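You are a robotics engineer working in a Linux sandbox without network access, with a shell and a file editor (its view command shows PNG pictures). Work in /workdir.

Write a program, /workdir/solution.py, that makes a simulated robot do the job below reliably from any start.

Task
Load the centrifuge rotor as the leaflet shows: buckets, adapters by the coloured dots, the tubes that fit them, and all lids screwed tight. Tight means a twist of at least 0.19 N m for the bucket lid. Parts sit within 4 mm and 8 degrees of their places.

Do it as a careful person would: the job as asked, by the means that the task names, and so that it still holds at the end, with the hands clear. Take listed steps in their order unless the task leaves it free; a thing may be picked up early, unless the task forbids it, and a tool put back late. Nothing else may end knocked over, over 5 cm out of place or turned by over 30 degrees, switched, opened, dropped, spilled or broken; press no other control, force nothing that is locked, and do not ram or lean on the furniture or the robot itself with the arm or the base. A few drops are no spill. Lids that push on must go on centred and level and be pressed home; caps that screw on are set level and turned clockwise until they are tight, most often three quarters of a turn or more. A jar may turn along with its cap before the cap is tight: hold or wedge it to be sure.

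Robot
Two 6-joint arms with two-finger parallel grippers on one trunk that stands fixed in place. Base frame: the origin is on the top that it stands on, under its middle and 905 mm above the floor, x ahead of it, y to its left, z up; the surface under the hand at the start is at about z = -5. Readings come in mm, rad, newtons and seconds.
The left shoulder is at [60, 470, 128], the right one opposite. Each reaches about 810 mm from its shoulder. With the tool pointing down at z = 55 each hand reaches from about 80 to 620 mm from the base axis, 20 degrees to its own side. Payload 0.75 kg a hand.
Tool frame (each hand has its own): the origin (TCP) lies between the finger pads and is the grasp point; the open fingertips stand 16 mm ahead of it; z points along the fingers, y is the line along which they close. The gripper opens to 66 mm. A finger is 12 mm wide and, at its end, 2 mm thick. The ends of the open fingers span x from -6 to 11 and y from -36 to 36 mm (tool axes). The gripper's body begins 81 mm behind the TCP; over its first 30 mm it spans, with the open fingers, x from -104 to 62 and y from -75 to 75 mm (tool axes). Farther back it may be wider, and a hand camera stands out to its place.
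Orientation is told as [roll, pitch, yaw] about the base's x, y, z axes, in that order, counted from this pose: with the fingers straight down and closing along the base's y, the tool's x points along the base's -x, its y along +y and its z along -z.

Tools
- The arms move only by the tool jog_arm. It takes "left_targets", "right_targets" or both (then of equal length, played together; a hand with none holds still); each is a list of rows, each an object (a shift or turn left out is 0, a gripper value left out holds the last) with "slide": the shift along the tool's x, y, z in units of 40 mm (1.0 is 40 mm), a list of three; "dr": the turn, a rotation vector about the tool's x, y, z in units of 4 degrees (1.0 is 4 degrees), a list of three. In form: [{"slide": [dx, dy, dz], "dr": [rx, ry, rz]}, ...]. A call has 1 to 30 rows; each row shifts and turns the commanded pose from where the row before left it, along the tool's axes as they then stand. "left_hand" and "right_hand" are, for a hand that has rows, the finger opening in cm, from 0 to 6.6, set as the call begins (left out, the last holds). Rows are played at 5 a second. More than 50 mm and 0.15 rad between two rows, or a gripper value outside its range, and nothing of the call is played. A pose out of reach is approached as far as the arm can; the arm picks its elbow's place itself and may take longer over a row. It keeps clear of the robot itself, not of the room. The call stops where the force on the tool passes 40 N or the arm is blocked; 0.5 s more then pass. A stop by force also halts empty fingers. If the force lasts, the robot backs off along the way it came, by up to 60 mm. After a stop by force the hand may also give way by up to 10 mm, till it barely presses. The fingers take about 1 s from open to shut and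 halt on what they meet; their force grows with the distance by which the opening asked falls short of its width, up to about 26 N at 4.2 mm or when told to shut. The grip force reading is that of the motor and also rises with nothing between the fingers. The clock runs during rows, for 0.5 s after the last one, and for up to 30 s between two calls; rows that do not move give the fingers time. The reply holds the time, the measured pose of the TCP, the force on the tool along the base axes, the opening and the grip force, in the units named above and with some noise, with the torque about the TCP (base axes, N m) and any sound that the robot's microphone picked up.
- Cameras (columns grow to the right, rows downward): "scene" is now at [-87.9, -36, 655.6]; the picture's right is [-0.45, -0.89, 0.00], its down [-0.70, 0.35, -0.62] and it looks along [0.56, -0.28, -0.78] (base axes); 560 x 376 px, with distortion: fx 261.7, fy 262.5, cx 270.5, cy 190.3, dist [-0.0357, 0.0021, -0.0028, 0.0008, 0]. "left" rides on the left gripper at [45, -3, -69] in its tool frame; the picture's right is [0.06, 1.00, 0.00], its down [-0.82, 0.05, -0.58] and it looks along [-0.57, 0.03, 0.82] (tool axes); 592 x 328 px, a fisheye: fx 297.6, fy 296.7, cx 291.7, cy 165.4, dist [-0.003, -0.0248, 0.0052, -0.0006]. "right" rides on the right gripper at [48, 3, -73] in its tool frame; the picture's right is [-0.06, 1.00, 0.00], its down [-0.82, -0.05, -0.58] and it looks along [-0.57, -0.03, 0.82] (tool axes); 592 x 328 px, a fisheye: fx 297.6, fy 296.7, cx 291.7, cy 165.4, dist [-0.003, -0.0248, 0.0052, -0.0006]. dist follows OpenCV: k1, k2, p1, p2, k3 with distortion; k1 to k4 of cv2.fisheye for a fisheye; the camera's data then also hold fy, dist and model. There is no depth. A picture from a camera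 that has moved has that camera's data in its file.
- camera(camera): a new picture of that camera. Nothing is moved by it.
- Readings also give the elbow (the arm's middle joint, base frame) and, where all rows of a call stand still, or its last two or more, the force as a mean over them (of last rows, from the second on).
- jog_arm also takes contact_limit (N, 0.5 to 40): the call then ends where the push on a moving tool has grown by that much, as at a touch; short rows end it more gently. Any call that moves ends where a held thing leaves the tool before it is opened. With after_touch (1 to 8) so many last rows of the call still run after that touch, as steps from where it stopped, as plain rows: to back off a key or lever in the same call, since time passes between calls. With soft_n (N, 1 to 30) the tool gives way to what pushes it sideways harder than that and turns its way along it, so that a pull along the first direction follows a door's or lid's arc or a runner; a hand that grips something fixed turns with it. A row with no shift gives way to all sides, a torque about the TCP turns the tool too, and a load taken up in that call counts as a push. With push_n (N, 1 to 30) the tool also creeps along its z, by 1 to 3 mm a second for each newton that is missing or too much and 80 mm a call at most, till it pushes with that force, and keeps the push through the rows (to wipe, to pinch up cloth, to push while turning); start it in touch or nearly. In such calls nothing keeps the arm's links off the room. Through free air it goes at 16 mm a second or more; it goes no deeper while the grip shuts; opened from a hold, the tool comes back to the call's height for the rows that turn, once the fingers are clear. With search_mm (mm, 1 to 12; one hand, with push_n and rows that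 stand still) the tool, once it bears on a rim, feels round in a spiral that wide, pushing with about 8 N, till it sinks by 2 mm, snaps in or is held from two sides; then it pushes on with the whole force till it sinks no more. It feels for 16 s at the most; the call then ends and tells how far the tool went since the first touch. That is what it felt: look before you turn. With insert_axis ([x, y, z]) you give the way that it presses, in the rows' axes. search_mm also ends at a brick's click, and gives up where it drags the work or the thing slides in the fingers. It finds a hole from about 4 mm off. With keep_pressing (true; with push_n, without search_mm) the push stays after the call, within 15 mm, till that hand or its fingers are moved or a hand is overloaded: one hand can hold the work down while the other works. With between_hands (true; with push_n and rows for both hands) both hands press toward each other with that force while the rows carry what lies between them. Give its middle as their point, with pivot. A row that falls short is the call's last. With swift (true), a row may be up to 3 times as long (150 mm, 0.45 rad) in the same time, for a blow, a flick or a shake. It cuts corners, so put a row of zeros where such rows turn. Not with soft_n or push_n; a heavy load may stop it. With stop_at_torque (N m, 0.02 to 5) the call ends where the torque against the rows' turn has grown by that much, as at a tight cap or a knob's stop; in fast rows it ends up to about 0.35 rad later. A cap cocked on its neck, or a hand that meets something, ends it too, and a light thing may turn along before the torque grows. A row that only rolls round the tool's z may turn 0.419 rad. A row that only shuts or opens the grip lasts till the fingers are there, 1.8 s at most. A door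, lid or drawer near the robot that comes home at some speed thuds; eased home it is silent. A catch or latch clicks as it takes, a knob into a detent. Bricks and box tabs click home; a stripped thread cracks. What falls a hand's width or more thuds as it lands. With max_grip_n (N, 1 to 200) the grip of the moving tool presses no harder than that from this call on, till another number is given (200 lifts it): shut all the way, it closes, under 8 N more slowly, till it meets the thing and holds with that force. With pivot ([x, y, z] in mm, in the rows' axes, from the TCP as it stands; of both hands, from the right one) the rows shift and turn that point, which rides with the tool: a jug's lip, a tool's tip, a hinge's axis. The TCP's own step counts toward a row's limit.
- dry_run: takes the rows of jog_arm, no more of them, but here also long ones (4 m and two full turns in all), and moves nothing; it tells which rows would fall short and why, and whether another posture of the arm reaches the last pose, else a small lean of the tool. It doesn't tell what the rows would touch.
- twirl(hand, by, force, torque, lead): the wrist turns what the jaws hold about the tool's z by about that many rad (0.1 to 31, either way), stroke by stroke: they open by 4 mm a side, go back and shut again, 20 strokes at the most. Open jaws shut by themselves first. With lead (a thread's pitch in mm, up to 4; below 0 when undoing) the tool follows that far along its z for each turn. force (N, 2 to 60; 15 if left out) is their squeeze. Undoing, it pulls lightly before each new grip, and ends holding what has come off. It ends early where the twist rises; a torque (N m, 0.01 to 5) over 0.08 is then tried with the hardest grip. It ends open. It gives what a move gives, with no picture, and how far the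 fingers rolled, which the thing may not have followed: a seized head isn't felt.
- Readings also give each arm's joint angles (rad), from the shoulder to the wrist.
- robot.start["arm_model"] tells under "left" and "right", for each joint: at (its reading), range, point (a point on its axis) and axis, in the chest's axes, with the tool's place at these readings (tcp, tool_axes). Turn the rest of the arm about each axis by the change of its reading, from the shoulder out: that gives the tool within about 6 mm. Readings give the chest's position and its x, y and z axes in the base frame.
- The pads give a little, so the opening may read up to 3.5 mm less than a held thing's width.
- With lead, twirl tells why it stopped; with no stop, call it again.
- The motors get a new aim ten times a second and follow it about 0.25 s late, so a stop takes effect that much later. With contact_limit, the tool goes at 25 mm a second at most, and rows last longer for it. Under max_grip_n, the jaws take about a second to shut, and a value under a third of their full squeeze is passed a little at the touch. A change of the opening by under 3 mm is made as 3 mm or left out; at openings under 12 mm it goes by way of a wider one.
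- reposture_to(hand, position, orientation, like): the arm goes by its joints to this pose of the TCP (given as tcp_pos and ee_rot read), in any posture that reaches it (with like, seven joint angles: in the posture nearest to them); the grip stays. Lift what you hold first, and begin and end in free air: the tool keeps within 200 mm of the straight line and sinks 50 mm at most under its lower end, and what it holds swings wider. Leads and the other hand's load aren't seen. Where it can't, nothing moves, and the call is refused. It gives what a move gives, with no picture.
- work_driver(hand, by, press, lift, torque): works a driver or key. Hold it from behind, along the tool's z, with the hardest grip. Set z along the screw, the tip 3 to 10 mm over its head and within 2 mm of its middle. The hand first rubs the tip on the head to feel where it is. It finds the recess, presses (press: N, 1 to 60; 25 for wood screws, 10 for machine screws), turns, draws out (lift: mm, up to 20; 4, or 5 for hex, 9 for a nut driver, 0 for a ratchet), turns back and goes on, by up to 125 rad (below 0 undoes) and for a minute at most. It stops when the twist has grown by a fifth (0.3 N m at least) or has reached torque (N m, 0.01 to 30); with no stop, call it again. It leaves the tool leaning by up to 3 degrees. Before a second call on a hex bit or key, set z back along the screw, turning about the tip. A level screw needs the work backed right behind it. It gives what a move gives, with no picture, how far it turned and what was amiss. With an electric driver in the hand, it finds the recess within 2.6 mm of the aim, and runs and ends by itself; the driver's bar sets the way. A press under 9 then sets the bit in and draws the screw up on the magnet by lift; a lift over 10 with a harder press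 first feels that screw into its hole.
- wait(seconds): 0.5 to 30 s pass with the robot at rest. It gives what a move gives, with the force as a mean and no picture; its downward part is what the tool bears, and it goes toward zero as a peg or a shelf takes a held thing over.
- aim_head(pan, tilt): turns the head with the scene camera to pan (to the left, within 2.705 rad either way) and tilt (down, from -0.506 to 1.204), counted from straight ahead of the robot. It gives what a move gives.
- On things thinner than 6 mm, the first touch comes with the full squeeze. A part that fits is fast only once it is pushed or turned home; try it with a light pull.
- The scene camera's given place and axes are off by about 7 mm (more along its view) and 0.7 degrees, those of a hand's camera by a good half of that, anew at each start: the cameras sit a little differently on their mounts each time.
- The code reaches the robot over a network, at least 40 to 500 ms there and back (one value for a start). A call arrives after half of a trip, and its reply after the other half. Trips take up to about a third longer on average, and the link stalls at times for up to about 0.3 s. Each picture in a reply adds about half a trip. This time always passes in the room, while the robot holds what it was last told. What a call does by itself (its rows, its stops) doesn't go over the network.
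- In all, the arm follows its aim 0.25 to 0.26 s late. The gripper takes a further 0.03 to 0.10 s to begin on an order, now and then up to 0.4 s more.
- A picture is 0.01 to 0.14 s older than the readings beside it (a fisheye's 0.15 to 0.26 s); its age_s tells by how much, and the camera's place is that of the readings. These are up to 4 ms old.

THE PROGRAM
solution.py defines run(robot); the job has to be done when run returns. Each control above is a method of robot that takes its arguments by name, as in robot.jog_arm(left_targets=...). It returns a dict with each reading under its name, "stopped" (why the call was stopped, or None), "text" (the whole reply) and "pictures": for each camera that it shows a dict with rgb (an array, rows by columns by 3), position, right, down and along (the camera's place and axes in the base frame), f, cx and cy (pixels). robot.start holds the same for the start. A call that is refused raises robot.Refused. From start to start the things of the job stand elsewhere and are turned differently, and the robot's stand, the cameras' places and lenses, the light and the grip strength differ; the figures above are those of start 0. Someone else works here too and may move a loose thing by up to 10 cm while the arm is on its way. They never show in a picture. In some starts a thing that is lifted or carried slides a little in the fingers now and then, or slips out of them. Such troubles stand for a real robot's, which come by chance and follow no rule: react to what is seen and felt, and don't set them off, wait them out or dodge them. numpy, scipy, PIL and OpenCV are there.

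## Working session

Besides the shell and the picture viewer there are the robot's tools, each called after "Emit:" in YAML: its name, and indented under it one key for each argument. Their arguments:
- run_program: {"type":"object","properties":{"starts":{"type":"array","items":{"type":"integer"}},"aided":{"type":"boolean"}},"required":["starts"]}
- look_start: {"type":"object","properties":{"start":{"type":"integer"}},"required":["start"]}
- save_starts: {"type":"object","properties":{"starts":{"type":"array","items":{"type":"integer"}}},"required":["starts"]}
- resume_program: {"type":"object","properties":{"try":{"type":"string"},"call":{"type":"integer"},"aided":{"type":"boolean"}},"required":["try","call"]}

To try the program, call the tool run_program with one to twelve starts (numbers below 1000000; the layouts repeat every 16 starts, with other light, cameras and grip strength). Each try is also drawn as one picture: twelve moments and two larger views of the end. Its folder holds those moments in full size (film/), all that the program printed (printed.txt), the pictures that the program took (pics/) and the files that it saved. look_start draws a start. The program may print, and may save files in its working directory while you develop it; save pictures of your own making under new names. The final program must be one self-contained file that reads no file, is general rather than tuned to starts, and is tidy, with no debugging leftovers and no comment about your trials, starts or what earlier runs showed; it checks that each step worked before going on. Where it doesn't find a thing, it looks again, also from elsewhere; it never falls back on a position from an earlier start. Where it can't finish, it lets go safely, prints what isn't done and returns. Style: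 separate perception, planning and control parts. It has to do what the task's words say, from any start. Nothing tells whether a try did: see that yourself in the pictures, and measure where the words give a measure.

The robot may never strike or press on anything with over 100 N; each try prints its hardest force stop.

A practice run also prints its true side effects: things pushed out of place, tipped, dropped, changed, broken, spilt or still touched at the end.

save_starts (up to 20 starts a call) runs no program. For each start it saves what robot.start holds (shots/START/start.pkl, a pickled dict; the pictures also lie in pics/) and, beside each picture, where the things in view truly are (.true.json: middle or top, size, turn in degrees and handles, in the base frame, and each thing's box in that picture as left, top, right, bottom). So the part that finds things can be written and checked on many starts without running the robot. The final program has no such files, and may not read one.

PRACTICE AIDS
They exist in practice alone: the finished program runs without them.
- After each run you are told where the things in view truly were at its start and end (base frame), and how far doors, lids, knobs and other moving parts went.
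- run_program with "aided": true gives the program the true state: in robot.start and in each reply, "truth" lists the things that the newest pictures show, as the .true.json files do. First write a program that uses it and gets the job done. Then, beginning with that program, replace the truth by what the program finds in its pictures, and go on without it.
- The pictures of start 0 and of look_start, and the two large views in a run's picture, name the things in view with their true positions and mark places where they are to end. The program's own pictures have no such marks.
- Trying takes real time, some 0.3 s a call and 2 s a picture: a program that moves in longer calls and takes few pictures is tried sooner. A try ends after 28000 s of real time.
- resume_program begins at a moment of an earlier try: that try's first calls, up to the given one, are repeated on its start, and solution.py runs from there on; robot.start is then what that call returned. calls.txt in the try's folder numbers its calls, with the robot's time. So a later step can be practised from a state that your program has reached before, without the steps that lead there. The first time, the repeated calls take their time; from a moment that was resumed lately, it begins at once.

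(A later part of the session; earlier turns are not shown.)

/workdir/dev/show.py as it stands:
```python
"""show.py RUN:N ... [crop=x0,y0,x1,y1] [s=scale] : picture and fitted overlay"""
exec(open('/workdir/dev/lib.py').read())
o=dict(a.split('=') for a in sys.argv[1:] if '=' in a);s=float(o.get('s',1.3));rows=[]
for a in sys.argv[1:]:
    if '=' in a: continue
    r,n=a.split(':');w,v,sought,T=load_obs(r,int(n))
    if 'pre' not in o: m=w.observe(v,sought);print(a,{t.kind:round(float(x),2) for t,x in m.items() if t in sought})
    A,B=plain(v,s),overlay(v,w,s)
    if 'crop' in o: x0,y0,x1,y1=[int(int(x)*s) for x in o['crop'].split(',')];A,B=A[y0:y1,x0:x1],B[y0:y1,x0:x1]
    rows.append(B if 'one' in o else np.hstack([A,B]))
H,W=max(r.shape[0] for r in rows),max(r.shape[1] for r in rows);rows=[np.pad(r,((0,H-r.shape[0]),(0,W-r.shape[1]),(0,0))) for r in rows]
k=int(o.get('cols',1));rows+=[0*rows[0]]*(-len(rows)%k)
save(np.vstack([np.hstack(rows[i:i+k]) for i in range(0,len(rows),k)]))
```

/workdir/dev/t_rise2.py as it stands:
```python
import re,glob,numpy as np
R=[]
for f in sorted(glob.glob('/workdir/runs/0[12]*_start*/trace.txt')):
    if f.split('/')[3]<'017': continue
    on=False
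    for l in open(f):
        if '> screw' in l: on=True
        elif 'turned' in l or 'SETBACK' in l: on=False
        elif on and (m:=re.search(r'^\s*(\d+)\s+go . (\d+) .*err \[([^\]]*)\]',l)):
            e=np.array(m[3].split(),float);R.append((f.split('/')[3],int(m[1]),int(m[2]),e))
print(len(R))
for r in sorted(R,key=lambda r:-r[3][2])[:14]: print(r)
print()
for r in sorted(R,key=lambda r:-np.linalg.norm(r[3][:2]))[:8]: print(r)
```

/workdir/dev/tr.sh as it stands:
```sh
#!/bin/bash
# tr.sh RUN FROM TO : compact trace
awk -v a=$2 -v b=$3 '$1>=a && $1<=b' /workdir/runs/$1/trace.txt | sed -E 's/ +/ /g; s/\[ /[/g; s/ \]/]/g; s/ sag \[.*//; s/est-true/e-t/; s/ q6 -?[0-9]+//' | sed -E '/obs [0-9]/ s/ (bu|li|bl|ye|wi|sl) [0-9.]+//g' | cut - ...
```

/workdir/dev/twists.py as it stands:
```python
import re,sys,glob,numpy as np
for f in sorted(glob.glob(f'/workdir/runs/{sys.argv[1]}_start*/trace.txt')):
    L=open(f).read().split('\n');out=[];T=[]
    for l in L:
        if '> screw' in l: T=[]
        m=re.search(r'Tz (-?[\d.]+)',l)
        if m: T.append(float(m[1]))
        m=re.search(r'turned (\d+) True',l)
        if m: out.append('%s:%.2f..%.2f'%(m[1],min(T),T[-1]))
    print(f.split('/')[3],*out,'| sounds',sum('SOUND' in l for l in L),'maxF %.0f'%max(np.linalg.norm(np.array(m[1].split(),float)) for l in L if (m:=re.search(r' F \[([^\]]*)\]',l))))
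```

Emit:
run_program:
  starts: [225,226,233,236,237,239,229,230,232,234,227,246]

```text
start 225: the program ran to its end; ended at 1254 s after 604 calls; force stops 0; side effects: none; picture: runs/032_start225/film.png
truly, at the start (base frame, mm): rotor bucket middle [293.0, -26.0, 37.0], turned 8.0 degrees; tube adapter middle [282.0, -367.0, 43.0], turned -82.0 degrees; wide culture tube middle [273.0, -539.0, 59.0], turned -82.0 degrees; rotor bucket middle [279.0, 73.0, 37.0], turned 8.0 degrees; tube adapter middle [371.0, -354.0, 43.0], turned -82.0 degrees; slim culture tube middle [335.0, -531.0, 59.0], turned -82.0 degrees; rotor bucket middle [382.0, -14.0, 37.0], turned 8.0 degrees; tube adapter middle [382.0, -433.0, 43.0], turned -82.0 degrees; wide culture tube middle [458.0, -513.0, 59.0], turned -82.0 degrees; rotor bucket middle [368.0, 85.0, 37.0], turned 8.0 degrees; tube adapter middle [293.0, -446.0, 43.0], turned -82.0 degrees; slim culture tube middle [396.0, -522.0, 59.0], turned -82.0 degrees; bucket lid middle [204.0, -39.0, 29.0], turned -82.0 degrees; bucket lid middle [191.0, 55.0, 29.0], turned -82.0 degrees; bucket lid middle [222.0, 155.0, 29.0], turned -82.0 degrees; bucket lid middle [311.0, 168.0, 29.0], turned -82.0 degrees
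truly, at the end (base frame, mm): rotor bucket middle [279.0, -249.0, 49.0], turned 52.0 degrees; tube adapter middle [264.0, -152.0, 59.0], turned -58.0 degrees; wide culture tube middle [265.0, -152.0, 77.0], turned -15.0 degrees; rotor bucket middle [360.0, -140.0, 49.0], turned 52.0 degrees; tube adapter middle [279.0, -249.0, 59.0], turned -51.0 degrees; slim culture tube middle [279.0, -249.0, 77.0], turned -19.0 degrees; rotor bucket middle [264.0, -152.0, 49.0], turned -37.0 degrees; tube adapter middle [373.0, -233.0, 59.0], turned -59.0 degrees; wide culture tube middle [373.0, -234.0, 77.0], turned -5.0 degrees; rotor bucket middle [373.0, -234.0, 49.0], turned -38.0 degrees; tube adapter middle [360.0, -140.0, 59.0], turned -30.0 degrees; slim culture tube middle [360.0, -139.0, 77.0], turned -14.0 degrees; bucket lid middle [360.0, -140.0, 110.0], turned 156.0 degrees; bucket lid middle [373.0, -234.0, 110.0], turned 162.0 degrees; bucket lid middle [279.0, -249.0, 110.0], turned 143.0 degrees; bucket lid middle [264.0, -152.0, 110.0], turned 145.0 degrees
57 the bucket is not where it was
The rotor is loaded and all four lids are tight.
calls 604 wall 1727

start 226: the program ran to its end; ended at 1108 s after 584 calls; force stops 0; side effects: none; picture: runs/032_start226/film.png
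truly, at the start (base frame, mm): rotor bucket middle [330.0, -72.0, 39.0], turned 7.0 degrees; tube adapter middle [312.0, -412.0, 45.0], turned -83.0 degrees; wide culture tube middle [301.0, -585.0, 61.0], turned -83.0 degrees; rotor bucket middle [318.0, 27.0, 39.0], turned 7.0 degrees; tube adapter middle [402.0, -401.0, 45.0], turned -83.0 degrees; slim culture tube middle [362.0, -577.0, 61.0], turned -83.0 degrees; rotor bucket middle [420.0, -61.0, 39.0], turned 7.0 degrees; tube adapter middle [412.0, -480.0, 45.0], turned -83.0 degrees; wide culture tube middle [485.0, -562.0, 61.0], turned -83.0 degrees; rotor bucket middle [407.0, 38.0, 39.0], turned 7.0 degrees; tube adapter middle [322.0, -491.0, 45.0], turned -83.0 degrees; slim culture tube middle [424.0, -569.0, 61.0], turned -83.0 degrees; bucket lid middle [241.0, -83.0, 31.0], turned -83.0 degrees; bucket lid middle [229.0, 11.0, 31.0], turned -83.0 degrees; bucket lid middle [262.0, 111.0, 31.0], turned -83.0 degrees; bucket lid middle [351.0, 122.0, 31.0], turned -83.0 degrees
truly, at the end (base frame, mm): rotor bucket middle [310.0, -293.0, 51.0], turned 51.0 degrees; tube adapter middle [299.0, -198.0, 61.0], turned -48.0 degrees; wide culture tube middle [407.0, -282.0, 79.0], turned -32.0 degrees; rotor bucket middle [394.0, -186.0, 51.0], turned -129.0 degrees; tube adapter middle [393.0, -187.0, 61.0], turned -61.0 degrees; slim culture tube middle [310.0, -293.0, 79.0], turned -34.0 degrees; rotor bucket middle [406.0, -281.0, 51.0], turned -39.0 degrees; tube adapter middle [406.0, -281.0, 61.0], turned -61.0 degrees; wide culture tube middle [299.0, -198.0, 79.0], turned 12.0 degrees; rotor bucket middle [298.0, -198.0, 51.0], turned -39.0 degrees; tube adapter middle [310.0, -293.0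, 61.0], turned -47.0 degrees; slim culture tube middle [393.0, -187.0, 79.0], turned -30.0 degrees; bucket lid middle [310.0, -293.0, 112.0], turned 164.0 degrees; bucket lid middle [298.0, -198.0, 112.0], turned 174.0 degrees; bucket lid middle [406.0, -281.0, 112.0], turned 123.0 degrees; bucket lid middle [394.0, -186.0, 112.0], turned 123.0 degrees
The rotor is loaded and all four lids are tight.
calls 584 wall 1566

start 233: the simulator could not run this start; take another

start 236: the program ran to its end; ended at 1220 s after 577 calls; force stops 0; side effects: none; picture: runs/032_start236/film.png
truly, at the start (base frame, mm): rotor bucket middle [302.0, -71.0, 37.0], turned 11.0 degrees; tube adapter middle [304.0, -412.0, 43.0], turned -79.0 degrees; wide culture tube middle [302.0, -585.0, 59.0], turned -79.0 degrees; rotor bucket middle [283.0, 27.0, 37.0], turned 11.0 degrees; tube adapter middle [392.0, -395.0, 43.0], turned -79.0 degrees; slim culture tube middle [363.0, -574.0, 59.0], turned -79.0 degrees; rotor bucket middle [390.0, -55.0, 37.0], turned 11.0 degrees; tube adapter middle [407.0, -474.0, 43.0], turned -79.0 degrees; wide culture tube middle [485.0, -551.0, 59.0], turned -79.0 degrees; rotor bucket middle [372.0, 43.0, 37.0], turned 11.0 degrees; tube adapter middle [318.0, -490.0, 43.0], turned -79.0 degrees; slim culture tube middle [424.0, -562.0, 59.0], turned -79.0 degrees; bucket lid middle [213.0, -88.0, 29.0], turned -79.0 degrees; bucket lid middle [196.0, 6.0, 29.0], turned -79.0 degrees; bucket lid middle [223.0, 107.0, 29.0], turned -79.0 degrees; bucket lid middle [311.0, 124.0, 29.0], turned -79.0 degrees
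truly, at the end (base frame, mm): rotor bucket middle [374.0, -182.0, 49.0], turned 55.0 degrees; tube adapter middle [390.0, -275.0, 59.0], turned -68.0 degrees; wide culture tube middle [278.0, -199.0, 77.0], turned 6.0 degrees; rotor bucket middle [278.0, -198.0, 49.0], turned -35.0 degrees; tube adapter middle [373.0, -183.0, 59.0], turned -57.0 degrees; slim culture tube middle [374.0, -182.0, 77.0], turned -31.0 degrees; rotor bucket middle [296.0, -294.0, 49.0], turned 54.0 degrees; tube adapter middle [278.0, -198.0, 59.0], turned -25.0 degrees; wide culture tube middle [390.0, -276.0, 77.0], turned -24.0 degrees; rotor bucket middle [390.0, -275.0, 49.0], turned -35.0 degrees; tube adapter middle [297.0, -295.0, 59.0], turned -41.0 degrees; slim culture tube middle [297.0, -295.0, 77.0], turned -36.0 degrees; bucket lid middle [278.0, -198.0, 110.0], turned 178.0 degrees; bucket lid middle [296.0, -294.0, 110.0], turned 148.0 degrees; bucket lid middle [374.0, -182.0, 110.0], turned 163.0 degrees; bucket lid middle [390.0, -275.0, 110.0], turned 132.0 degrees
The rotor is loaded and all four lids are tight.
calls 577 wall 1699

start 237: the program ran to its end; ended at 1058 s after 499 calls; force stops 0; side effects: none; picture: runs/032_start237/film.png
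truly, at the start (base frame, mm): rotor bucket middle [274.0, -157.0, 38.0], turned 8.0 degrees; tube adapter middle [264.0, -498.0, 44.0], turned -82.0 degrees; wide culture tube middle [256.0, -671.0, 60.0], turned -82.0 degrees; rotor bucket middle [260.0, -59.0, 38.0], turned 8.0 degrees; tube adapter middle [353.0, -485.0, 44.0], turned -82.0 degrees; slim culture tube middle [317.0, -662.0, 60.0], turned -82.0 degrees; rotor bucket middle [363.0, -144.0, 38.0], turned 8.0 degrees; tube adapter middle [364.0, -564.0, 44.0], turned -82.0 degrees; wide culture tube middle [440.0, -643.0, 60.0], turned -82.0 degrees; rotor bucket middle [349.0, -45.0, 38.0], turned 8.0 degrees; tube adapter middle [275.0, -577.0, 44.0], turned -82.0 degrees; slim culture tube middle [379.0, -653.0, 60.0], turned -82.0 degrees; bucket lid middle [185.0, -171.0, 30.0], turned -82.0 degrees; bucket lid middle [171.0, -77.0, 30.0], turned -82.0 degrees; bucket lid middle [202.0, 24.0, 30.0], turned -82.0 degrees; bucket lid middle [291.0, 37.0, 30.0], turned -82.0 degrees
truly, at the end (base frame, mm): rotor bucket middle [340.0, -270.0, 50.0], turned 52.0 degrees; tube adapter middle [356.0, -364.0, 60.0], turned -45.0 degrees; wide culture tube middle [247.0, -283.0, 78.0], turned 0.0 degrees; rotor bucket middle [355.0, -364.0, 50.0], turned -37.0 degrees; tube adapter middle [340.0, -270.0, 60.0], turned -44.0 degrees; slim culture tube middle [259.0, -379.0, 78.0], turned -16.0 degrees; rotor bucket middle [260.0, -379.0, 50.0], turned 52.0 degrees; tube adapter middle [247.0, -283.0, 60.0], turned -30.0 degrees; wide culture tube middle [356.0, -363.0, 78.0], turned -26.0 degrees; rotor bucket middle [246.0, -283.0, 50.0], turned -37.0 degrees; tube adapter middle [259.0, -379.0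, 60.0], turned -29.0 degrees; slim culture tube middle [340.0, -271.0, 78.0], turned -13.0 degrees; bucket lid middle [260.0, -379.0, 111.0], turned 149.0 degrees; bucket lid middle [340.0, -270.0, 111.0], turned 158.0 degrees; bucket lid middle [355.0, -364.0, 111.0], turned 130.0 degrees; bucket lid middle [246.0, -283.0, 111.0], turned 173.0 degrees
The rotor is loaded and all four lids are tight.
calls 499 wall 1502

start 239: the program ran to its end; ended at 1246 s after 588 calls; force stops 0; side effects: none; picture: runs/032_start239/film.png
truly, at the start (base frame, mm): rotor bucket middle [309.0, -65.0, 36.0], turned 10.0 degrees; tube adapter middle [310.0, -405.0, 42.0], turned -80.0 degrees; wide culture tube middle [307.0, -578.0, 59.0], turned -80.0 degrees; rotor bucket middle [291.0, 34.0, 36.0], turned 10.0 degrees; tube adapter middle [398.0, -389.0, 42.0], turned -80.0 degrees; slim culture tube middle [368.0, -567.0, 59.0], turned -80.0 degrees; rotor bucket middle [398.0, -49.0, 36.0], turned 10.0 degrees; tube adapter middle [412.0, -468.0, 42.0], turned -80.0 degrees; wide culture tube middle [490.0, -545.0, 59.0], turned -80.0 degrees; rotor bucket middle [380.0, 50.0, 36.0], turned 10.0 degrees; tube adapter middle [324.0, -484.0, 42.0], turned -80.0 degrees; slim culture tube middle [429.0, -556.0, 59.0], turned -80.0 degrees; bucket lid middle [221.0, -81.0, 28.0], turned -80.0 degrees; bucket lid middle [204.0, 13.0, 28.0], turned -80.0 degrees; bucket lid middle [231.0, 114.0, 28.0], turned -80.0 degrees; bucket lid middle [320.0, 130.0, 28.0], turned -80.0 degrees
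truly, at the end (base frame, mm): rotor bucket middle [301.0, -286.0, 48.0], turned 54.0 degrees; tube adapter middle [285.0, -191.0, 58.0], turned -43.0 degrees; wide culture tube middle [397.0, -269.0, 77.0], turned -26.0 degrees; rotor bucket middle [285.0, -191.0, 48.0], turned 144.0 degrees; tube adapter middle [301.0, -287.0, 58.0], turned -56.0 degrees; slim culture tube middle [381.0, -176.0, 77.0], turned -34.0 degrees; rotor bucket middle [397.0, -269.0, 48.0], turned -36.0 degrees; tube adapter middle [397.0, -269.0, 58.0], turned -55.0 degrees; wide culture tube middle [285.0, -191.0, 77.0], turned 10.0 degrees; rotor bucket middle [380.0, -176.0, 48.0], turned -126.0 degrees; tube adapter middle [381.0, -176.0, 58.0], turned -39.0 degrees; slim culture tube middle [301.0, -286.0, 77.0], turned -25.0 degrees; bucket lid middle [285.0, -191.0, 109.0], turned 174.0 degrees; bucket lid middle [301.0, -286.0, 109.0], turned 147.0 degrees; bucket lid middle [380.0, -176.0, 109.0], turned 146.0 degrees; bucket lid middle [397.0, -269.0, 109.0], turned 114.0 degrees
The rotor is loaded and all four lids are tight.
calls 588 wall 1684

start 229: the program ran to its end; ended at 1332 s after 646 calls; force stops 0; side effects: none; picture: runs/032_start229/film.png
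truly, at the start (base frame, mm): rotor bucket middle [317.0, 118.0, 37.0], turned 4.0 degrees; tube adapter middle [282.0, -221.0, 43.0], turned -86.0 degrees; wide culture tube middle [262.0, -393.0, 59.0], turned -86.0 degrees; rotor bucket middle [309.0, 217.0, 37.0], turned 4.0 degrees; tube adapter middle [372.0, -214.0, 43.0], turned -86.0 degrees; slim culture tube middle [324.0, -388.0, 59.0], turned -86.0 degrees; rotor bucket middle [407.0, 125.0, 37.0], turned 4.0 degrees; tube adapter middle [378.0, -294.0, 43.0], turned -86.0 degrees; wide culture tube middle [448.0, -379.0, 59.0], turned -86.0 degrees; rotor bucket middle [399.0, 224.0, 37.0], turned 4.0 degrees; tube adapter middle [288.0, -301.0, 43.0], turned -86.0 degrees; slim culture tube middle [386.0, -383.0, 59.0], turned -86.0 degrees; bucket lid middle [227.0, 111.0, 29.0], turned -86.0 degrees; bucket lid middle [220.0, 206.0, 29.0], turned -86.0 degrees; bucket lid middle [258.0, 304.0, 29.0], turned -86.0 degrees; bucket lid middle [348.0, 311.0, 29.0], turned -86.0 degrees
truly, at the end (base frame, mm): rotor bucket middle [373.0, 2.0, 49.0], turned 49.0 degrees; tube adapter middle [383.0, -94.0, 59.0], turned -85.0 degrees; wide culture tube middle [382.0, -93.0, 77.0], turned 171.0 degrees; rotor bucket middle [286.0, -103.0, 49.0], turned -131.0 degrees; tube adapter middle [373.0, 2.0, 59.0], turned -85.0 degrees; slim culture tube middle [286.0, -103.0, 77.0], turned -37.0 degrees; rotor bucket middle [382.0, -95.0, 49.0], turned -41.0 degrees; tube adapter middle [278.0, -7.0, 59.0], turned -52.0 degrees; wide culture tube middle [278.0, -8.0, 77.0], turned -40.0 degrees; rotor bucket middle [278.0, -7.0, 49.0], turned 138.0 degrees; tube adapter middle [286.0, -103.0, 59.0],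 turned -53.0 degrees; slim culture tube middle [374.0, 2.0, 77.0], turned -56.0 degrees; bucket lid middle [373.0, 2.0, 110.0], turned 123.0 degrees; bucket lid middle [278.0, -7.0, 110.0], turned 152.0 degrees; bucket lid middle [286.0, -103.0, 110.0], turned -147.0 degrees; bucket lid middle [382.0, -95.0, 110.0], turned 73.0 degrees
The rotor is loaded and all four lids are tight.
calls 646 wall 1804

start 230: the program ran to its end; ended at 1161 s after 582 calls; force stops 0; side effects: none; picture: runs/032_start230/film.png
truly, at the start (base frame, mm): rotor bucket middle [329.0, 213.0, 39.0], turned -8.0 degrees; tube adapter middle [224.0, -111.0, 45.0], turned -98.0 degrees; wide culture tube middle [169.0, -275.0, 61.0], turned -98.0 degrees; rotor bucket middle [342.0, 312.0, 39.0], turned -8.0 degrees; tube adapter middle [314.0, -123.0, 45.0], turned -98.0 degrees; slim culture tube middle [230.0, -283.0, 61.0], turned -98.0 degrees; rotor bucket middle [418.0, 201.0, 39.0], turned -8.0 degrees; tube adapter middle [303.0, -202.0, 45.0], turned -98.0 degrees; wide culture tube middle [353.0, -300.0, 61.0], turned -98.0 degrees; rotor bucket middle [431.0, 300.0, 39.0], turned -8.0 degrees; tube adapter middle [214.0, -190.0, 45.0], turned -98.0 degrees; slim culture tube middle [292.0, -292.0, 61.0], turned -98.0 degrees; bucket lid middle [240.0, 225.0, 31.0], turned -98.0 degrees; bucket lid middle [252.0, 319.0, 31.0], turned -98.0 degrees; bucket lid middle [310.0, 407.0, 31.0], turned -98.0 degrees; bucket lid middle [399.0, 395.0, 31.0], turned -98.0 degrees
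truly, at the end (base frame, mm): rotor bucket middle [254.0, 2.0, 51.0], turned 36.0 degrees; tube adapter middle [265.0, 98.0, 61.0], turned -79.0 degrees; wide culture tube middle [350.0, -10.0, 79.0], turned -107.0 degrees; rotor bucket middle [362.0, 84.0, 51.0], turned 36.0 degrees; tube adapter middle [361.0, 84.0, 61.0], turned -76.0 degrees; slim culture tube middle [253.0, 1.0, 79.0], turned -76.0 degrees; rotor bucket middle [349.0, -10.0, 51.0], turned -53.0 degrees; tube adapter middle [350.0, -10.0, 61.0], turned -91.0 degrees; wide culture tube middle [265.0, 98.0, 79.0], turned -63.0 degrees; rotor bucket middle [266.0, 98.0, 51.0], turned -54.0 degrees; tube adapter middle [253.0, 2.0, 61.0], turned -93.0 degrees; slim culture tube middle [361.0, 84.0, 79.0], turned -76.0 degrees; bucket lid middle [266.0, 98.0, 112.0], turned 153.0 degrees; bucket lid middle [362.0, 84.0, 112.0], turned 170.0 degrees; bucket lid middle [349.0, -10.0, 112.0], turned 53.0 degrees; bucket lid middle [254.0, 2.0, 112.0], turned 124.0 degrees
The rotor is loaded and all four lids are tight.
calls 582 wall 1640

start 232: the program ran to its end; ended at 1463 s after 713 calls; force stops 0; side effects: none; picture: runs/032_start232/film.png
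truly, at the start (base frame, mm): rotor bucket middle [312.0, 104.0, 34.0], turned 2.0 degrees; tube adapter middle [267.0, -234.0, 40.0], turned -88.0 degrees; wide culture tube middle [241.0, -405.0, 57.0], turned -88.0 degrees; rotor bucket middle [308.0, 203.0, 34.0], turned 2.0 degrees; tube adapter middle [357.0, -230.0, 40.0], turned -88.0 degrees; slim culture tube middle [303.0, -402.0, 57.0], turned -88.0 degrees; rotor bucket middle [402.0, 107.0, 34.0], turned 2.0 degrees; tube adapter middle [360.0, -310.0, 40.0], turned -88.0 degrees; wide culture tube middle [427.0, -397.0, 57.0], turned -88.0 degrees; rotor bucket middle [398.0, 207.0, 34.0], turned 2.0 degrees; tube adapter middle [270.0, -314.0, 40.0], turned -88.0 degrees; slim culture tube middle [365.0, -400.0, 57.0], turned -88.0 degrees; bucket lid middle [222.0, 100.0, 26.0], turned -88.0 degrees; bucket lid middle [218.0, 195.0, 26.0], turned -88.0 degrees; bucket lid middle [259.0, 291.0, 26.0], turned -88.0 degrees; bucket lid middle [349.0, 295.0, 26.0], turned -88.0 degrees
truly, at the end (base frame, mm): rotor bucket middle [366.0, -14.0, 46.0], turned -134.0 degrees; tube adapter middle [372.0, -110.0, 56.0], turned -86.0 degrees; wide culture tube middle [270.0, -20.0, 75.0], turned -36.0 degrees; rotor bucket middle [274.0, -115.0, 46.0], turned -134.0 degrees; tube adapter middle [366.0, -14.0, 56.0], turned -73.0 degrees; slim culture tube middle [365.0, -14.0, 75.0], turned -41.0 degrees; rotor bucket middle [372.0, -110.0, 46.0], turned -43.0 degrees; tube adapter middle [270.0, -20.0, 56.0], turned -56.0 degrees; wide culture tube middle [371.0, -110.0, 75.0], turned -105.0 degrees; rotor bucket middle [270.0, -20.0, 46.0], turned 137.0 degrees; tube adapter middle [273.0, -115.0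, 56.0], turned -54.0 degrees; slim culture tube middle [273.0, -115.0, 75.0], turned -42.0 degrees; bucket lid middle [366.0, -14.0, 107.0], turned 130.0 degrees; bucket lid middle [274.0, -115.0, 107.0], turned -64.0 degrees; bucket lid middle [372.0, -110.0, 107.0], turned -77.0 degrees; bucket lid middle [270.0, -20.0, 107.0], turned 114.0 degrees
213 the right arm stopped: stopped in row 6 (right hand): the he
The rotor is loaded and all four lids are tight.
calls 713 wall 1949

start 234: the program ran to its end; ended at 1068 s after 550 calls; force stops 0; side effects: none; picture: runs/032_start234/film.png
truly, at the start (base frame, mm): rotor bucket middle [295.0, 200.0, 41.0], turned -9.0 degrees; tube adapter middle [183.0, -122.0, 47.0], turned -99.0 degrees; wide culture tube middle [124.0, -284.0, 64.0], turned -99.0 degrees; rotor bucket middle [311.0, 298.0, 41.0], turned -9.0 degrees; tube adapter middle [272.0, -136.0, 47.0], turned -99.0 degrees; slim culture tube middle [185.0, -294.0, 64.0], turned -99.0 degrees; rotor bucket middle [384.0, 185.0, 41.0], turned -9.0 degrees; tube adapter middle [260.0, -215.0, 47.0], turned -99.0 degrees; wide culture tube middle [308.0, -314.0, 64.0], turned -99.0 degrees; rotor bucket middle [400.0, 284.0, 41.0], turned -9.0 degrees; tube adapter middle [171.0, -201.0, 47.0], turned -99.0 degrees; slim culture tube middle [246.0, -304.0, 64.0], turned -99.0 degrees; bucket lid middle [207.0, 214.0, 33.0], turned -99.0 degrees; bucket lid middle [221.0, 308.0, 33.0], turned -99.0 degrees; bucket lid middle [281.0, 394.0, 33.0], turned -99.0 degrees; bucket lid middle [370.0, 380.0, 33.0], turned -99.0 degrees
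truly, at the end (base frame, mm): rotor bucket middle [310.0, -23.0, 53.0], turned -55.0 degrees; tube adapter middle [230.0, 86.0, 63.0], turned -95.0 degrees; wide culture tube middle [311.0, -24.0, 82.0], turned -79.0 degrees; rotor bucket middle [215.0, -10.0, 53.0], turned 35.0 degrees; tube adapter middle [325.0, 70.0, 63.0], turned -127.0 degrees; slim culture tube middle [214.0, -10.0, 82.0], turned -90.0 degrees; rotor bucket middle [230.0, 86.0, 53.0], turned 125.0 degrees; tube adapter middle [310.0, -24.0, 63.0], turned -78.0 degrees; wide culture tube middle [230.0, 86.0, 82.0], turned -47.0 degrees; rotor bucket middle [325.0, 70.0, 53.0], turned 35.0 degrees; tube adapter middle [215.0, -10.0, 63.0], turned -110.0 degrees; slim culture tube middle [324.0, 70.0, 82.0], turned -80.0 degrees; bucket lid middle [310.0, -23.0, 114.0], turned 108.0 degrees; bucket lid middle [215.0, -10.0, 114.0], turned 153.0 degrees; bucket lid middle [230.0, 86.0, 114.0], turned 122.0 degrees; bucket lid middle [325.0, 70.0, 114.0], turned 136.0 degrees
The rotor is loaded and all four lids are tight.
calls 550 wall 1511

start 227: the program ran to its end; ended at 1175 s after 519 calls; force stops 0; side effects: none; picture: runs/032_start227/film.png
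truly, at the start (base frame, mm): rotor bucket middle [311.0, -169.0, 37.0], turned 7.0 degrees; tube adapter middle [294.0, -509.0, 43.0], turned -83.0 degrees; wide culture tube middle [282.0, -682.0, 59.0], turned -83.0 degrees; rotor bucket middle [298.0, -70.0, 37.0], turned 7.0 degrees; tube adapter middle [383.0, -498.0, 43.0], turned -83.0 degrees; slim culture tube middle [344.0, -674.0, 59.0], turned -83.0 degrees; rotor bucket middle [400.0, -158.0, 37.0], turned 7.0 degrees; tube adapter middle [393.0, -577.0, 43.0], turned -83.0 degrees; wide culture tube middle [467.0, -658.0, 59.0], turned -83.0 degrees; rotor bucket middle [388.0, -59.0, 37.0], turned 7.0 degrees; tube adapter middle [304.0, -588.0, 43.0], turned -83.0 degrees; slim culture tube middle [405.0, -666.0, 59.0], turned -83.0 degrees; bucket lid middle [222.0, -180.0, 29.0], turned -83.0 degrees; bucket lid middle [210.0, -86.0, 29.0], turned -83.0 degrees; bucket lid middle [242.0, 14.0, 29.0], turned -83.0 degrees; bucket lid middle [332.0, 25.0, 29.0], turned -83.0 degrees
truly, at the end (base frame, mm): rotor bucket middle [375.0, -283.0, 49.0], turned 51.0 degrees; tube adapter middle [280.0, -295.0, 59.0], turned -30.0 degrees; wide culture tube middle [389.0, -377.0, 77.0], turned -16.0 degrees; rotor bucket middle [293.0, -391.0, 49.0], turned 51.0 degrees; tube adapter middle [374.0, -283.0, 59.0], turned -59.0 degrees; slim culture tube middle [292.0, -392.0, 77.0], turned -27.0 degrees; rotor bucket middle [280.0, -294.0, 49.0], turned -38.0 degrees; tube adapter middle [389.0, -377.0, 59.0], turned -61.0 degrees; wide culture tube middle [279.0, -295.0, 77.0], turned -16.0 degrees; rotor bucket middle [388.0, -378.0, 49.0], turned -39.0 degrees; tube adapter middle [293.0,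 -391.0, 59.0], turned -30.0 degrees; slim culture tube middle [373.0, -282.0, 77.0], turned -26.0 degrees; bucket lid middle [293.0, -391.0, 110.0], turned 143.0 degrees; bucket lid middle [280.0, -294.0, 110.0], turned 156.0 degrees; bucket lid middle [388.0, -378.0, 110.0], turned 141.0 degrees; bucket lid middle [375.0, -283.0, 110.0], turned 153.0 degrees
57 the bucket is not where it was
The rotor is loaded and all four lids are tight.
calls 519 wall 1649

start 246: the program ran to its end; ended at 1116 s after 581 calls; force stops 0; side effects: none; picture: runs/032_start246/film.png
truly, at the start (base frame, mm): rotor bucket middle [329.0, 213.0, 38.0], turned -8.0 degrees; tube adapter middle [224.0, -111.0, 44.0], turned -98.0 degrees; wide culture tube middle [169.0, -275.0, 61.0], turned -98.0 degrees; rotor bucket middle [342.0, 312.0, 38.0], turned -8.0 degrees; tube adapter middle [314.0, -123.0, 44.0], turned -98.0 degrees; slim culture tube middle [230.0, -283.0, 61.0], turned -98.0 degrees; rotor bucket middle [418.0, 201.0, 38.0], turned -8.0 degrees; tube adapter middle [303.0, -202.0, 44.0], turned -98.0 degrees; wide culture tube middle [353.0, -300.0, 61.0], turned -98.0 degrees; rotor bucket middle [431.0, 300.0, 38.0], turned -8.0 degrees; tube adapter middle [214.0, -190.0, 44.0], turned -98.0 degrees; slim culture tube middle [292.0, -292.0, 61.0], turned -98.0 degrees; bucket lid middle [240.0, 225.0, 30.0], turned -98.0 degrees; bucket lid middle [252.0, 319.0, 30.0], turned -98.0 degrees; bucket lid middle [310.0, 407.0, 30.0], turned -98.0 degrees; bucket lid middle [399.0, 395.0, 30.0], turned -98.0 degrees
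truly, at the end (base frame, mm): rotor bucket middle [349.0, -10.0, 50.0], turned -54.0 degrees; tube adapter middle [264.0, 97.0, 60.0], turned -77.0 degrees; wide culture tube middle [264.0, 98.0, 79.0], turned -92.0 degrees; rotor bucket middle [253.0, 1.0, 50.0], turned 36.0 degrees; tube adapter middle [361.0, 84.0, 60.0], turned -77.0 degrees; slim culture tube middle [253.0, 2.0, 79.0], turned -76.0 degrees; rotor bucket middle [264.0, 97.0, 50.0], turned -54.0 degrees; tube adapter middle [349.0, -10.0, 60.0], turned -101.0 degrees; wide culture tube middle [349.0, -10.0, 79.0], turned -54.0 degrees; rotor bucket middle [362.0, 83.0, 50.0], turned 36.0 degrees; tube adapter middle [253.0, 1.0, 60.0], turned -94.0 degrees; slim culture tube middle [360.0, 84.0, 79.0], turned -60.0 degrees; bucket lid middle [264.0, 97.0, 111.0], turned 157.0 degrees; bucket lid middle [362.0, 83.0, 111.0], turned 170.0 degrees; bucket lid middle [349.0, -10.0, 111.0], turned 53.0 degrees; bucket lid middle [253.0, 1.0, 111.0], turned 125.0 degrees
The rotor is loaded and all four lids are tight.
calls 581 wall 1607
```

```bash
cd /workdir && python3 dev/twists.py 032 2>&1 | tail -12; for r in runs/032_*; do [ -f $r/trace.txt ] && awk '/> take/{s=($0~/slim/)} s&&/foot/{for(i=1;i<=NF;i++)if($i=="w")printf "%s ",$(i+1); s=0}' $r/trace.txt; done; echo; grep "NOTE reconsidered.*tube" runs/032_*/trace.txt | cut -c1-140; dev/tr.sh 032_start225 52 68 | cut -c1-130;  echo; dev/tr.sh 032_start227 52 68 | cut -c1-130 | grep -v " go "; echo; dev/tr.sh 032_start232 206 226 | cut -c1-130 | grep -v " go "
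```

```text
032_start225 539:-0.07..0.42 537:-0.05..0.40 534:-0.05..0.39 536:-0.02..0.37 | sounds 0 maxF 29
032_start226 537:-0.06..0.42 540:-0.08..0.38 539:0.01..0.41 539:-0.06..0.40 | sounds 0 maxF 33
032_start227 534:-0.07..0.36 540:-0.00..0.41 536:-0.02..0.38 539:-0.06..0.38 | sounds 0 maxF 24
032_start229 536:0.04..0.37 537:-0.06..0.36 539:-0.02..0.41 536:-0.03..0.37 | sounds 0 maxF 31
032_start230 537:-0.20..0.37 539:-0.01..0.42 537:-0.03..0.37 539:-0.11..0.44 | sounds 0 maxF 33
032_start232 537:-0.12..0.38 537:-0.01..0.42 539:-0.06..0.40 539:-0.06..0.36 | sounds 0 maxF 33
032_start234 539:-0.16..0.37 536:-0.06..0.39 540:-0.05..0.42 539:-0.03..0.41 | sounds 0 maxF 35
032_start236 537:-0.14..0.43 534:-0.02..0.40 537:-0.08..0.38 536:-0.06..0.40 | sounds 0 maxF 30
032_start237 536:-0.07..0.36 534:-0.12..0.39 534:-0.11..0.38 549:-0.25..0.42 | sounds 0 maxF 23
032_start239 537:-0.05..0.37 539:-0.02..0.38 536:-0.03..0.39 537:-0.06..0.37 | sounds 0 maxF 32
032_start246 536:-0.06..0.37 537:-0.07..0.40 537:-0.08..0.45 534:-0.03..0.38 | sounds 0 maxF 33
20.4 20.6 20.4 20.1 20.2 20.2 20.1 20.1 20.4 20.4 20.2 20.2 20.4 20.2 20.3 20.3 20.2 20.2 20.3 20.3 20.3 20.3 
 52 obs 28 ro 0.75
 52 > advance t=124 wall 138
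 53 obs 29 ro 0.82
 53 > take right bucket tilt 0 cost 0.02 slot 3
 54 go r 12 [294. -23.4 129.8] err [0.6 -1.8 -0.3] [-0.2 0.2 -0.1] F [-10.4 -17.3 -5.] Tz 0.00 w 65.9
 55 obs 30 ro 0.86 bu* 0.73
 55 bucket moved [-0.1 -0.6 0.] [0. 0. -0.4] at [292.2 -23.8 0.1] 
 55 obs 31 ro 0.86
 56 go r 4 [293.6 -21.9 105.2] err [0.2 0.2 1.1] [0.3 -0.3 0.2] F [2.7 3.9 5.4] Tz 0.06 w 65.9
 57 obs 32 ro 0.91 bu* 0.01
 57 bucket moved [0. -0. -0.] [-0. 0. -0.] at [292.2 -23.8 0.1] 
 57 SETBACK the bucket is not where it was
 57 > recover
 58 go r 4 [293.3 -22.1 134.5] err [0. -0.1 -0.6] [-0.2 0. -0.3] F [-0.6 -2.2 -8.3] Tz 0.00 w 65.9
 58 > advance t=137 wall 154
 59 obs 33 ro 0.86
 59 > find_again bucket
 59 > find_on_bench bucket
 60 go r 22 [240.3 -413.5 294.8] err [-1.2 0.3 -0.2] [0.1 0.1 -0.] F [9.4 3.1 7.9] Tz -0.03 w 65.9
 61 go r 11 [204.4 -593.8 295.] err [-1. -1.4 -0.] [-0. 0.1 -0.3] F [-5.3 5.6 -9.4] Tz -0.07 w 65.9
 62 obs 34 search bucket [238.6 -76.7] [271.7 0.1 39.] ax [0. 0. 1.]
 64 go l 29 [255.7 31.8 159.8] err [-1.2 -1.2 -0.2] [0. -0.2 -0.2] F [1.8 -2. 4.1] Tz -0.00 w 65.9
 65 obs 35 search bucket [271.8 0.2] [270. 0.4 39.] ax [-0. 0. 1.]
 66 go l 7 [240.4 20.5 159.1] err [-0.9 -1.7 0.1] [-0.1 0.2 -0.] F [0.8 0.7 2.3] Tz -0.06 w 65.9
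 67 obs 36 ro 0.92 bu* 0.88
 67 bucket moved [0.7 -0.1 1.9] [0.1 -0.2 1.1] at [270.6 0.3 1.9] 
 67 obs 37 ro 0.92
 68 go l 11 [273.7 39.2 164.5] err [0.4 3.1 3.2] [0.2 -0.1 0.2] F [-0.3 -1.8 -4.4] Tz 0.04 w 65.9

 52 obs 28 ro 0.81
 52 > advance t=138 wall 154
 53 obs 29 ro 0.90
 53 > take right bucket tilt 0 cost 0.03 slot 3
 55 obs 30 bu* 0.58
 55 bucket moved [0.2 -0.4 0.] [0. -0. -0.6] at [305.6 -68.9 0.1] 
 55 obs 31
 57 obs 32 bu* 0.03
 57 bucket moved [-0. 0. 0.] [-0. 0. -0.] at [305.6 -68.9 0.1] 
 57 SETBACK the bucket is not where it was
 57 > recover
 58 > advance t=152 wall 171
 59 obs 33 ro 0.87
 59 > find_again bucket
 59 > find_on_bench bucket
 62 obs 34 search bucket [270. -171.2] [296.3 -39. 39.] ax [0. 0. 1.]
 64 obs 35 search bucket [296.2 -39.1] [296.2 -40.3 39.] ax [-0. 0. 1.]
 66 obs 36 bu* 0.89
 66 bucket moved [-0.3 0.2 1.2] [0.2 -0.1 1.1] at [295.8 -40.1 1.2] 
 66 obs 37
 68 obs 38 ro 0.96 bu* 0.92
 68 bucket moved [-0.5 0.1 -0.5] [-0.3 0.2 0.4] at [295.4 -40.1 1.] 
 68 obs 39 ro 0.96
 68 > advance t=209 wall 255

 208 obs 80 ro 1.00 bu* 0.79
 208 bucket moved [0.4 -0.6 0.] [-0. 0. -3.1] at [202.3 17.3 0.1] 
 208 obs 81 ro 1.00
 210 obs 82 ro 1.00 bu* 0.85
 210 bucket moved [0. -0.1 0.] [-0. -0. 0.] at [202.3 17.2 0.1] 
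 210 obs 83 ro 1.00
 213 STOPPED row 6 ( the held thing left the tool; the commanded pose 
 213 SETBACK the right arm stopped: stopped in row 6 (right hand): the held thing left the tool; the commanded pose is now the mea
 213 > recover
 215 > advance t=442 wall 525
 216 obs 84 ro 0.82
 216 > find_again bucket
 216 > find_on_bench bucket
 219 obs 85 search bucket [245.8 0.8] [199.7 16.3 39.] ax [0. 0. 1.]
 222 obs 86 search bucket [199.7 16.3] [200.6 15.8 39.] ax [-0. 0. 1.]
 224 obs 87 ro 0.78 bu* 0.75
 224 bucket moved [0.4 0.1 -0.8] [0.1 0.1 1.7] at [201. 15.9 -0.8] 
 224 obs 88 ro 0.78
 226 obs 89 ro 0.92 bu* 0.84
 226 bucket moved [-0.4 0.8 2.6] [-0.2 -0.1 1.3] at [200.6 16.7 1.6] 
 226 obs 90 ro 0.92
 226 > advance t=494 wall 593
```

```bash
cd /workdir && sed -i "s#runs/0\[12\]\*_start\*#runs/03[12]*_start*#" dev/t_rise2.py && python3 dev/t_rise2.py | head -30; n=$(awk '$1==57&&/obs/{print $3}' runs/032_start225/trace.txt); m=$(awk '$1==57&&/obs/{print $3}' runs/032_start227/trace.txt); python3 dev/show.py 032_start225:$((n-1)) 032_start225:$n 032_start227:$((m-1)) 032_start227:$m cols=2 one=1
```

```text
828
('031_start168', 522, 26, array([-2.6, -0.8,  3. ]))
('031_start213', 655, 26, array([-0.9, -0.3,  3. ]))
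('031_start144', 392, 26, array([0.4, 1.2, 2.9]))
('031_start151', 332, 26, array([ 1. , -0.3,  2.9]))
('032_start229', 562, 26, array([1.2, 1.1, 2.9]))
('031_start184', 423, 26, array([0.5, 0.3, 2.8]))
('032_start232', 591, 1, array([-0.4,  0.4,  2.8]))
('032_start232', 690, 26, array([-0.3,  1.2,  2.8]))
('032_start246', 519, 26, array([ 0.9, -0.5,  2.8]))
('031_start144', 520, 26, array([1.6, 0. , 2.7]))
('031_start147', 497, 26, array([1.2, 0.9, 2.7]))
('031_start148', 454, 26, array([-0.7,  0.8,  2.7]))
('031_start148', 455, 26, array([-0.3,  1.3,  2.7]))
('031_start151', 372, 26, array([0.9, 0.2, 2.7]))

('032_start234', 430, 26, array([ 3.2, -1.3,  2.4]))
('031_start168', 596, 25, array([-3.3, -0.3,  1.7]))
('032_start232', 691, 26, array([-0.3,  3.1,  1.3]))
('031_start148', 413, 26, array([2.6, 1.7, 2.1]))
('032_start229', 455, 26, array([-2.4,  1.8,  0.7]))
('032_start234', 429, 26, array([2. , 2.2, 2.7]))
('032_start234', 431, 9, array([ 2.5, -1.6,  2.3]))
('031_start148', 414, 8, array([2.5, 1.5, 2. ]))
032_start225:31 {}
032_start225:32 {'bucket': 0.01}
032_start227:31 {}
032_start227:32 {'bucket': 0.03}
```

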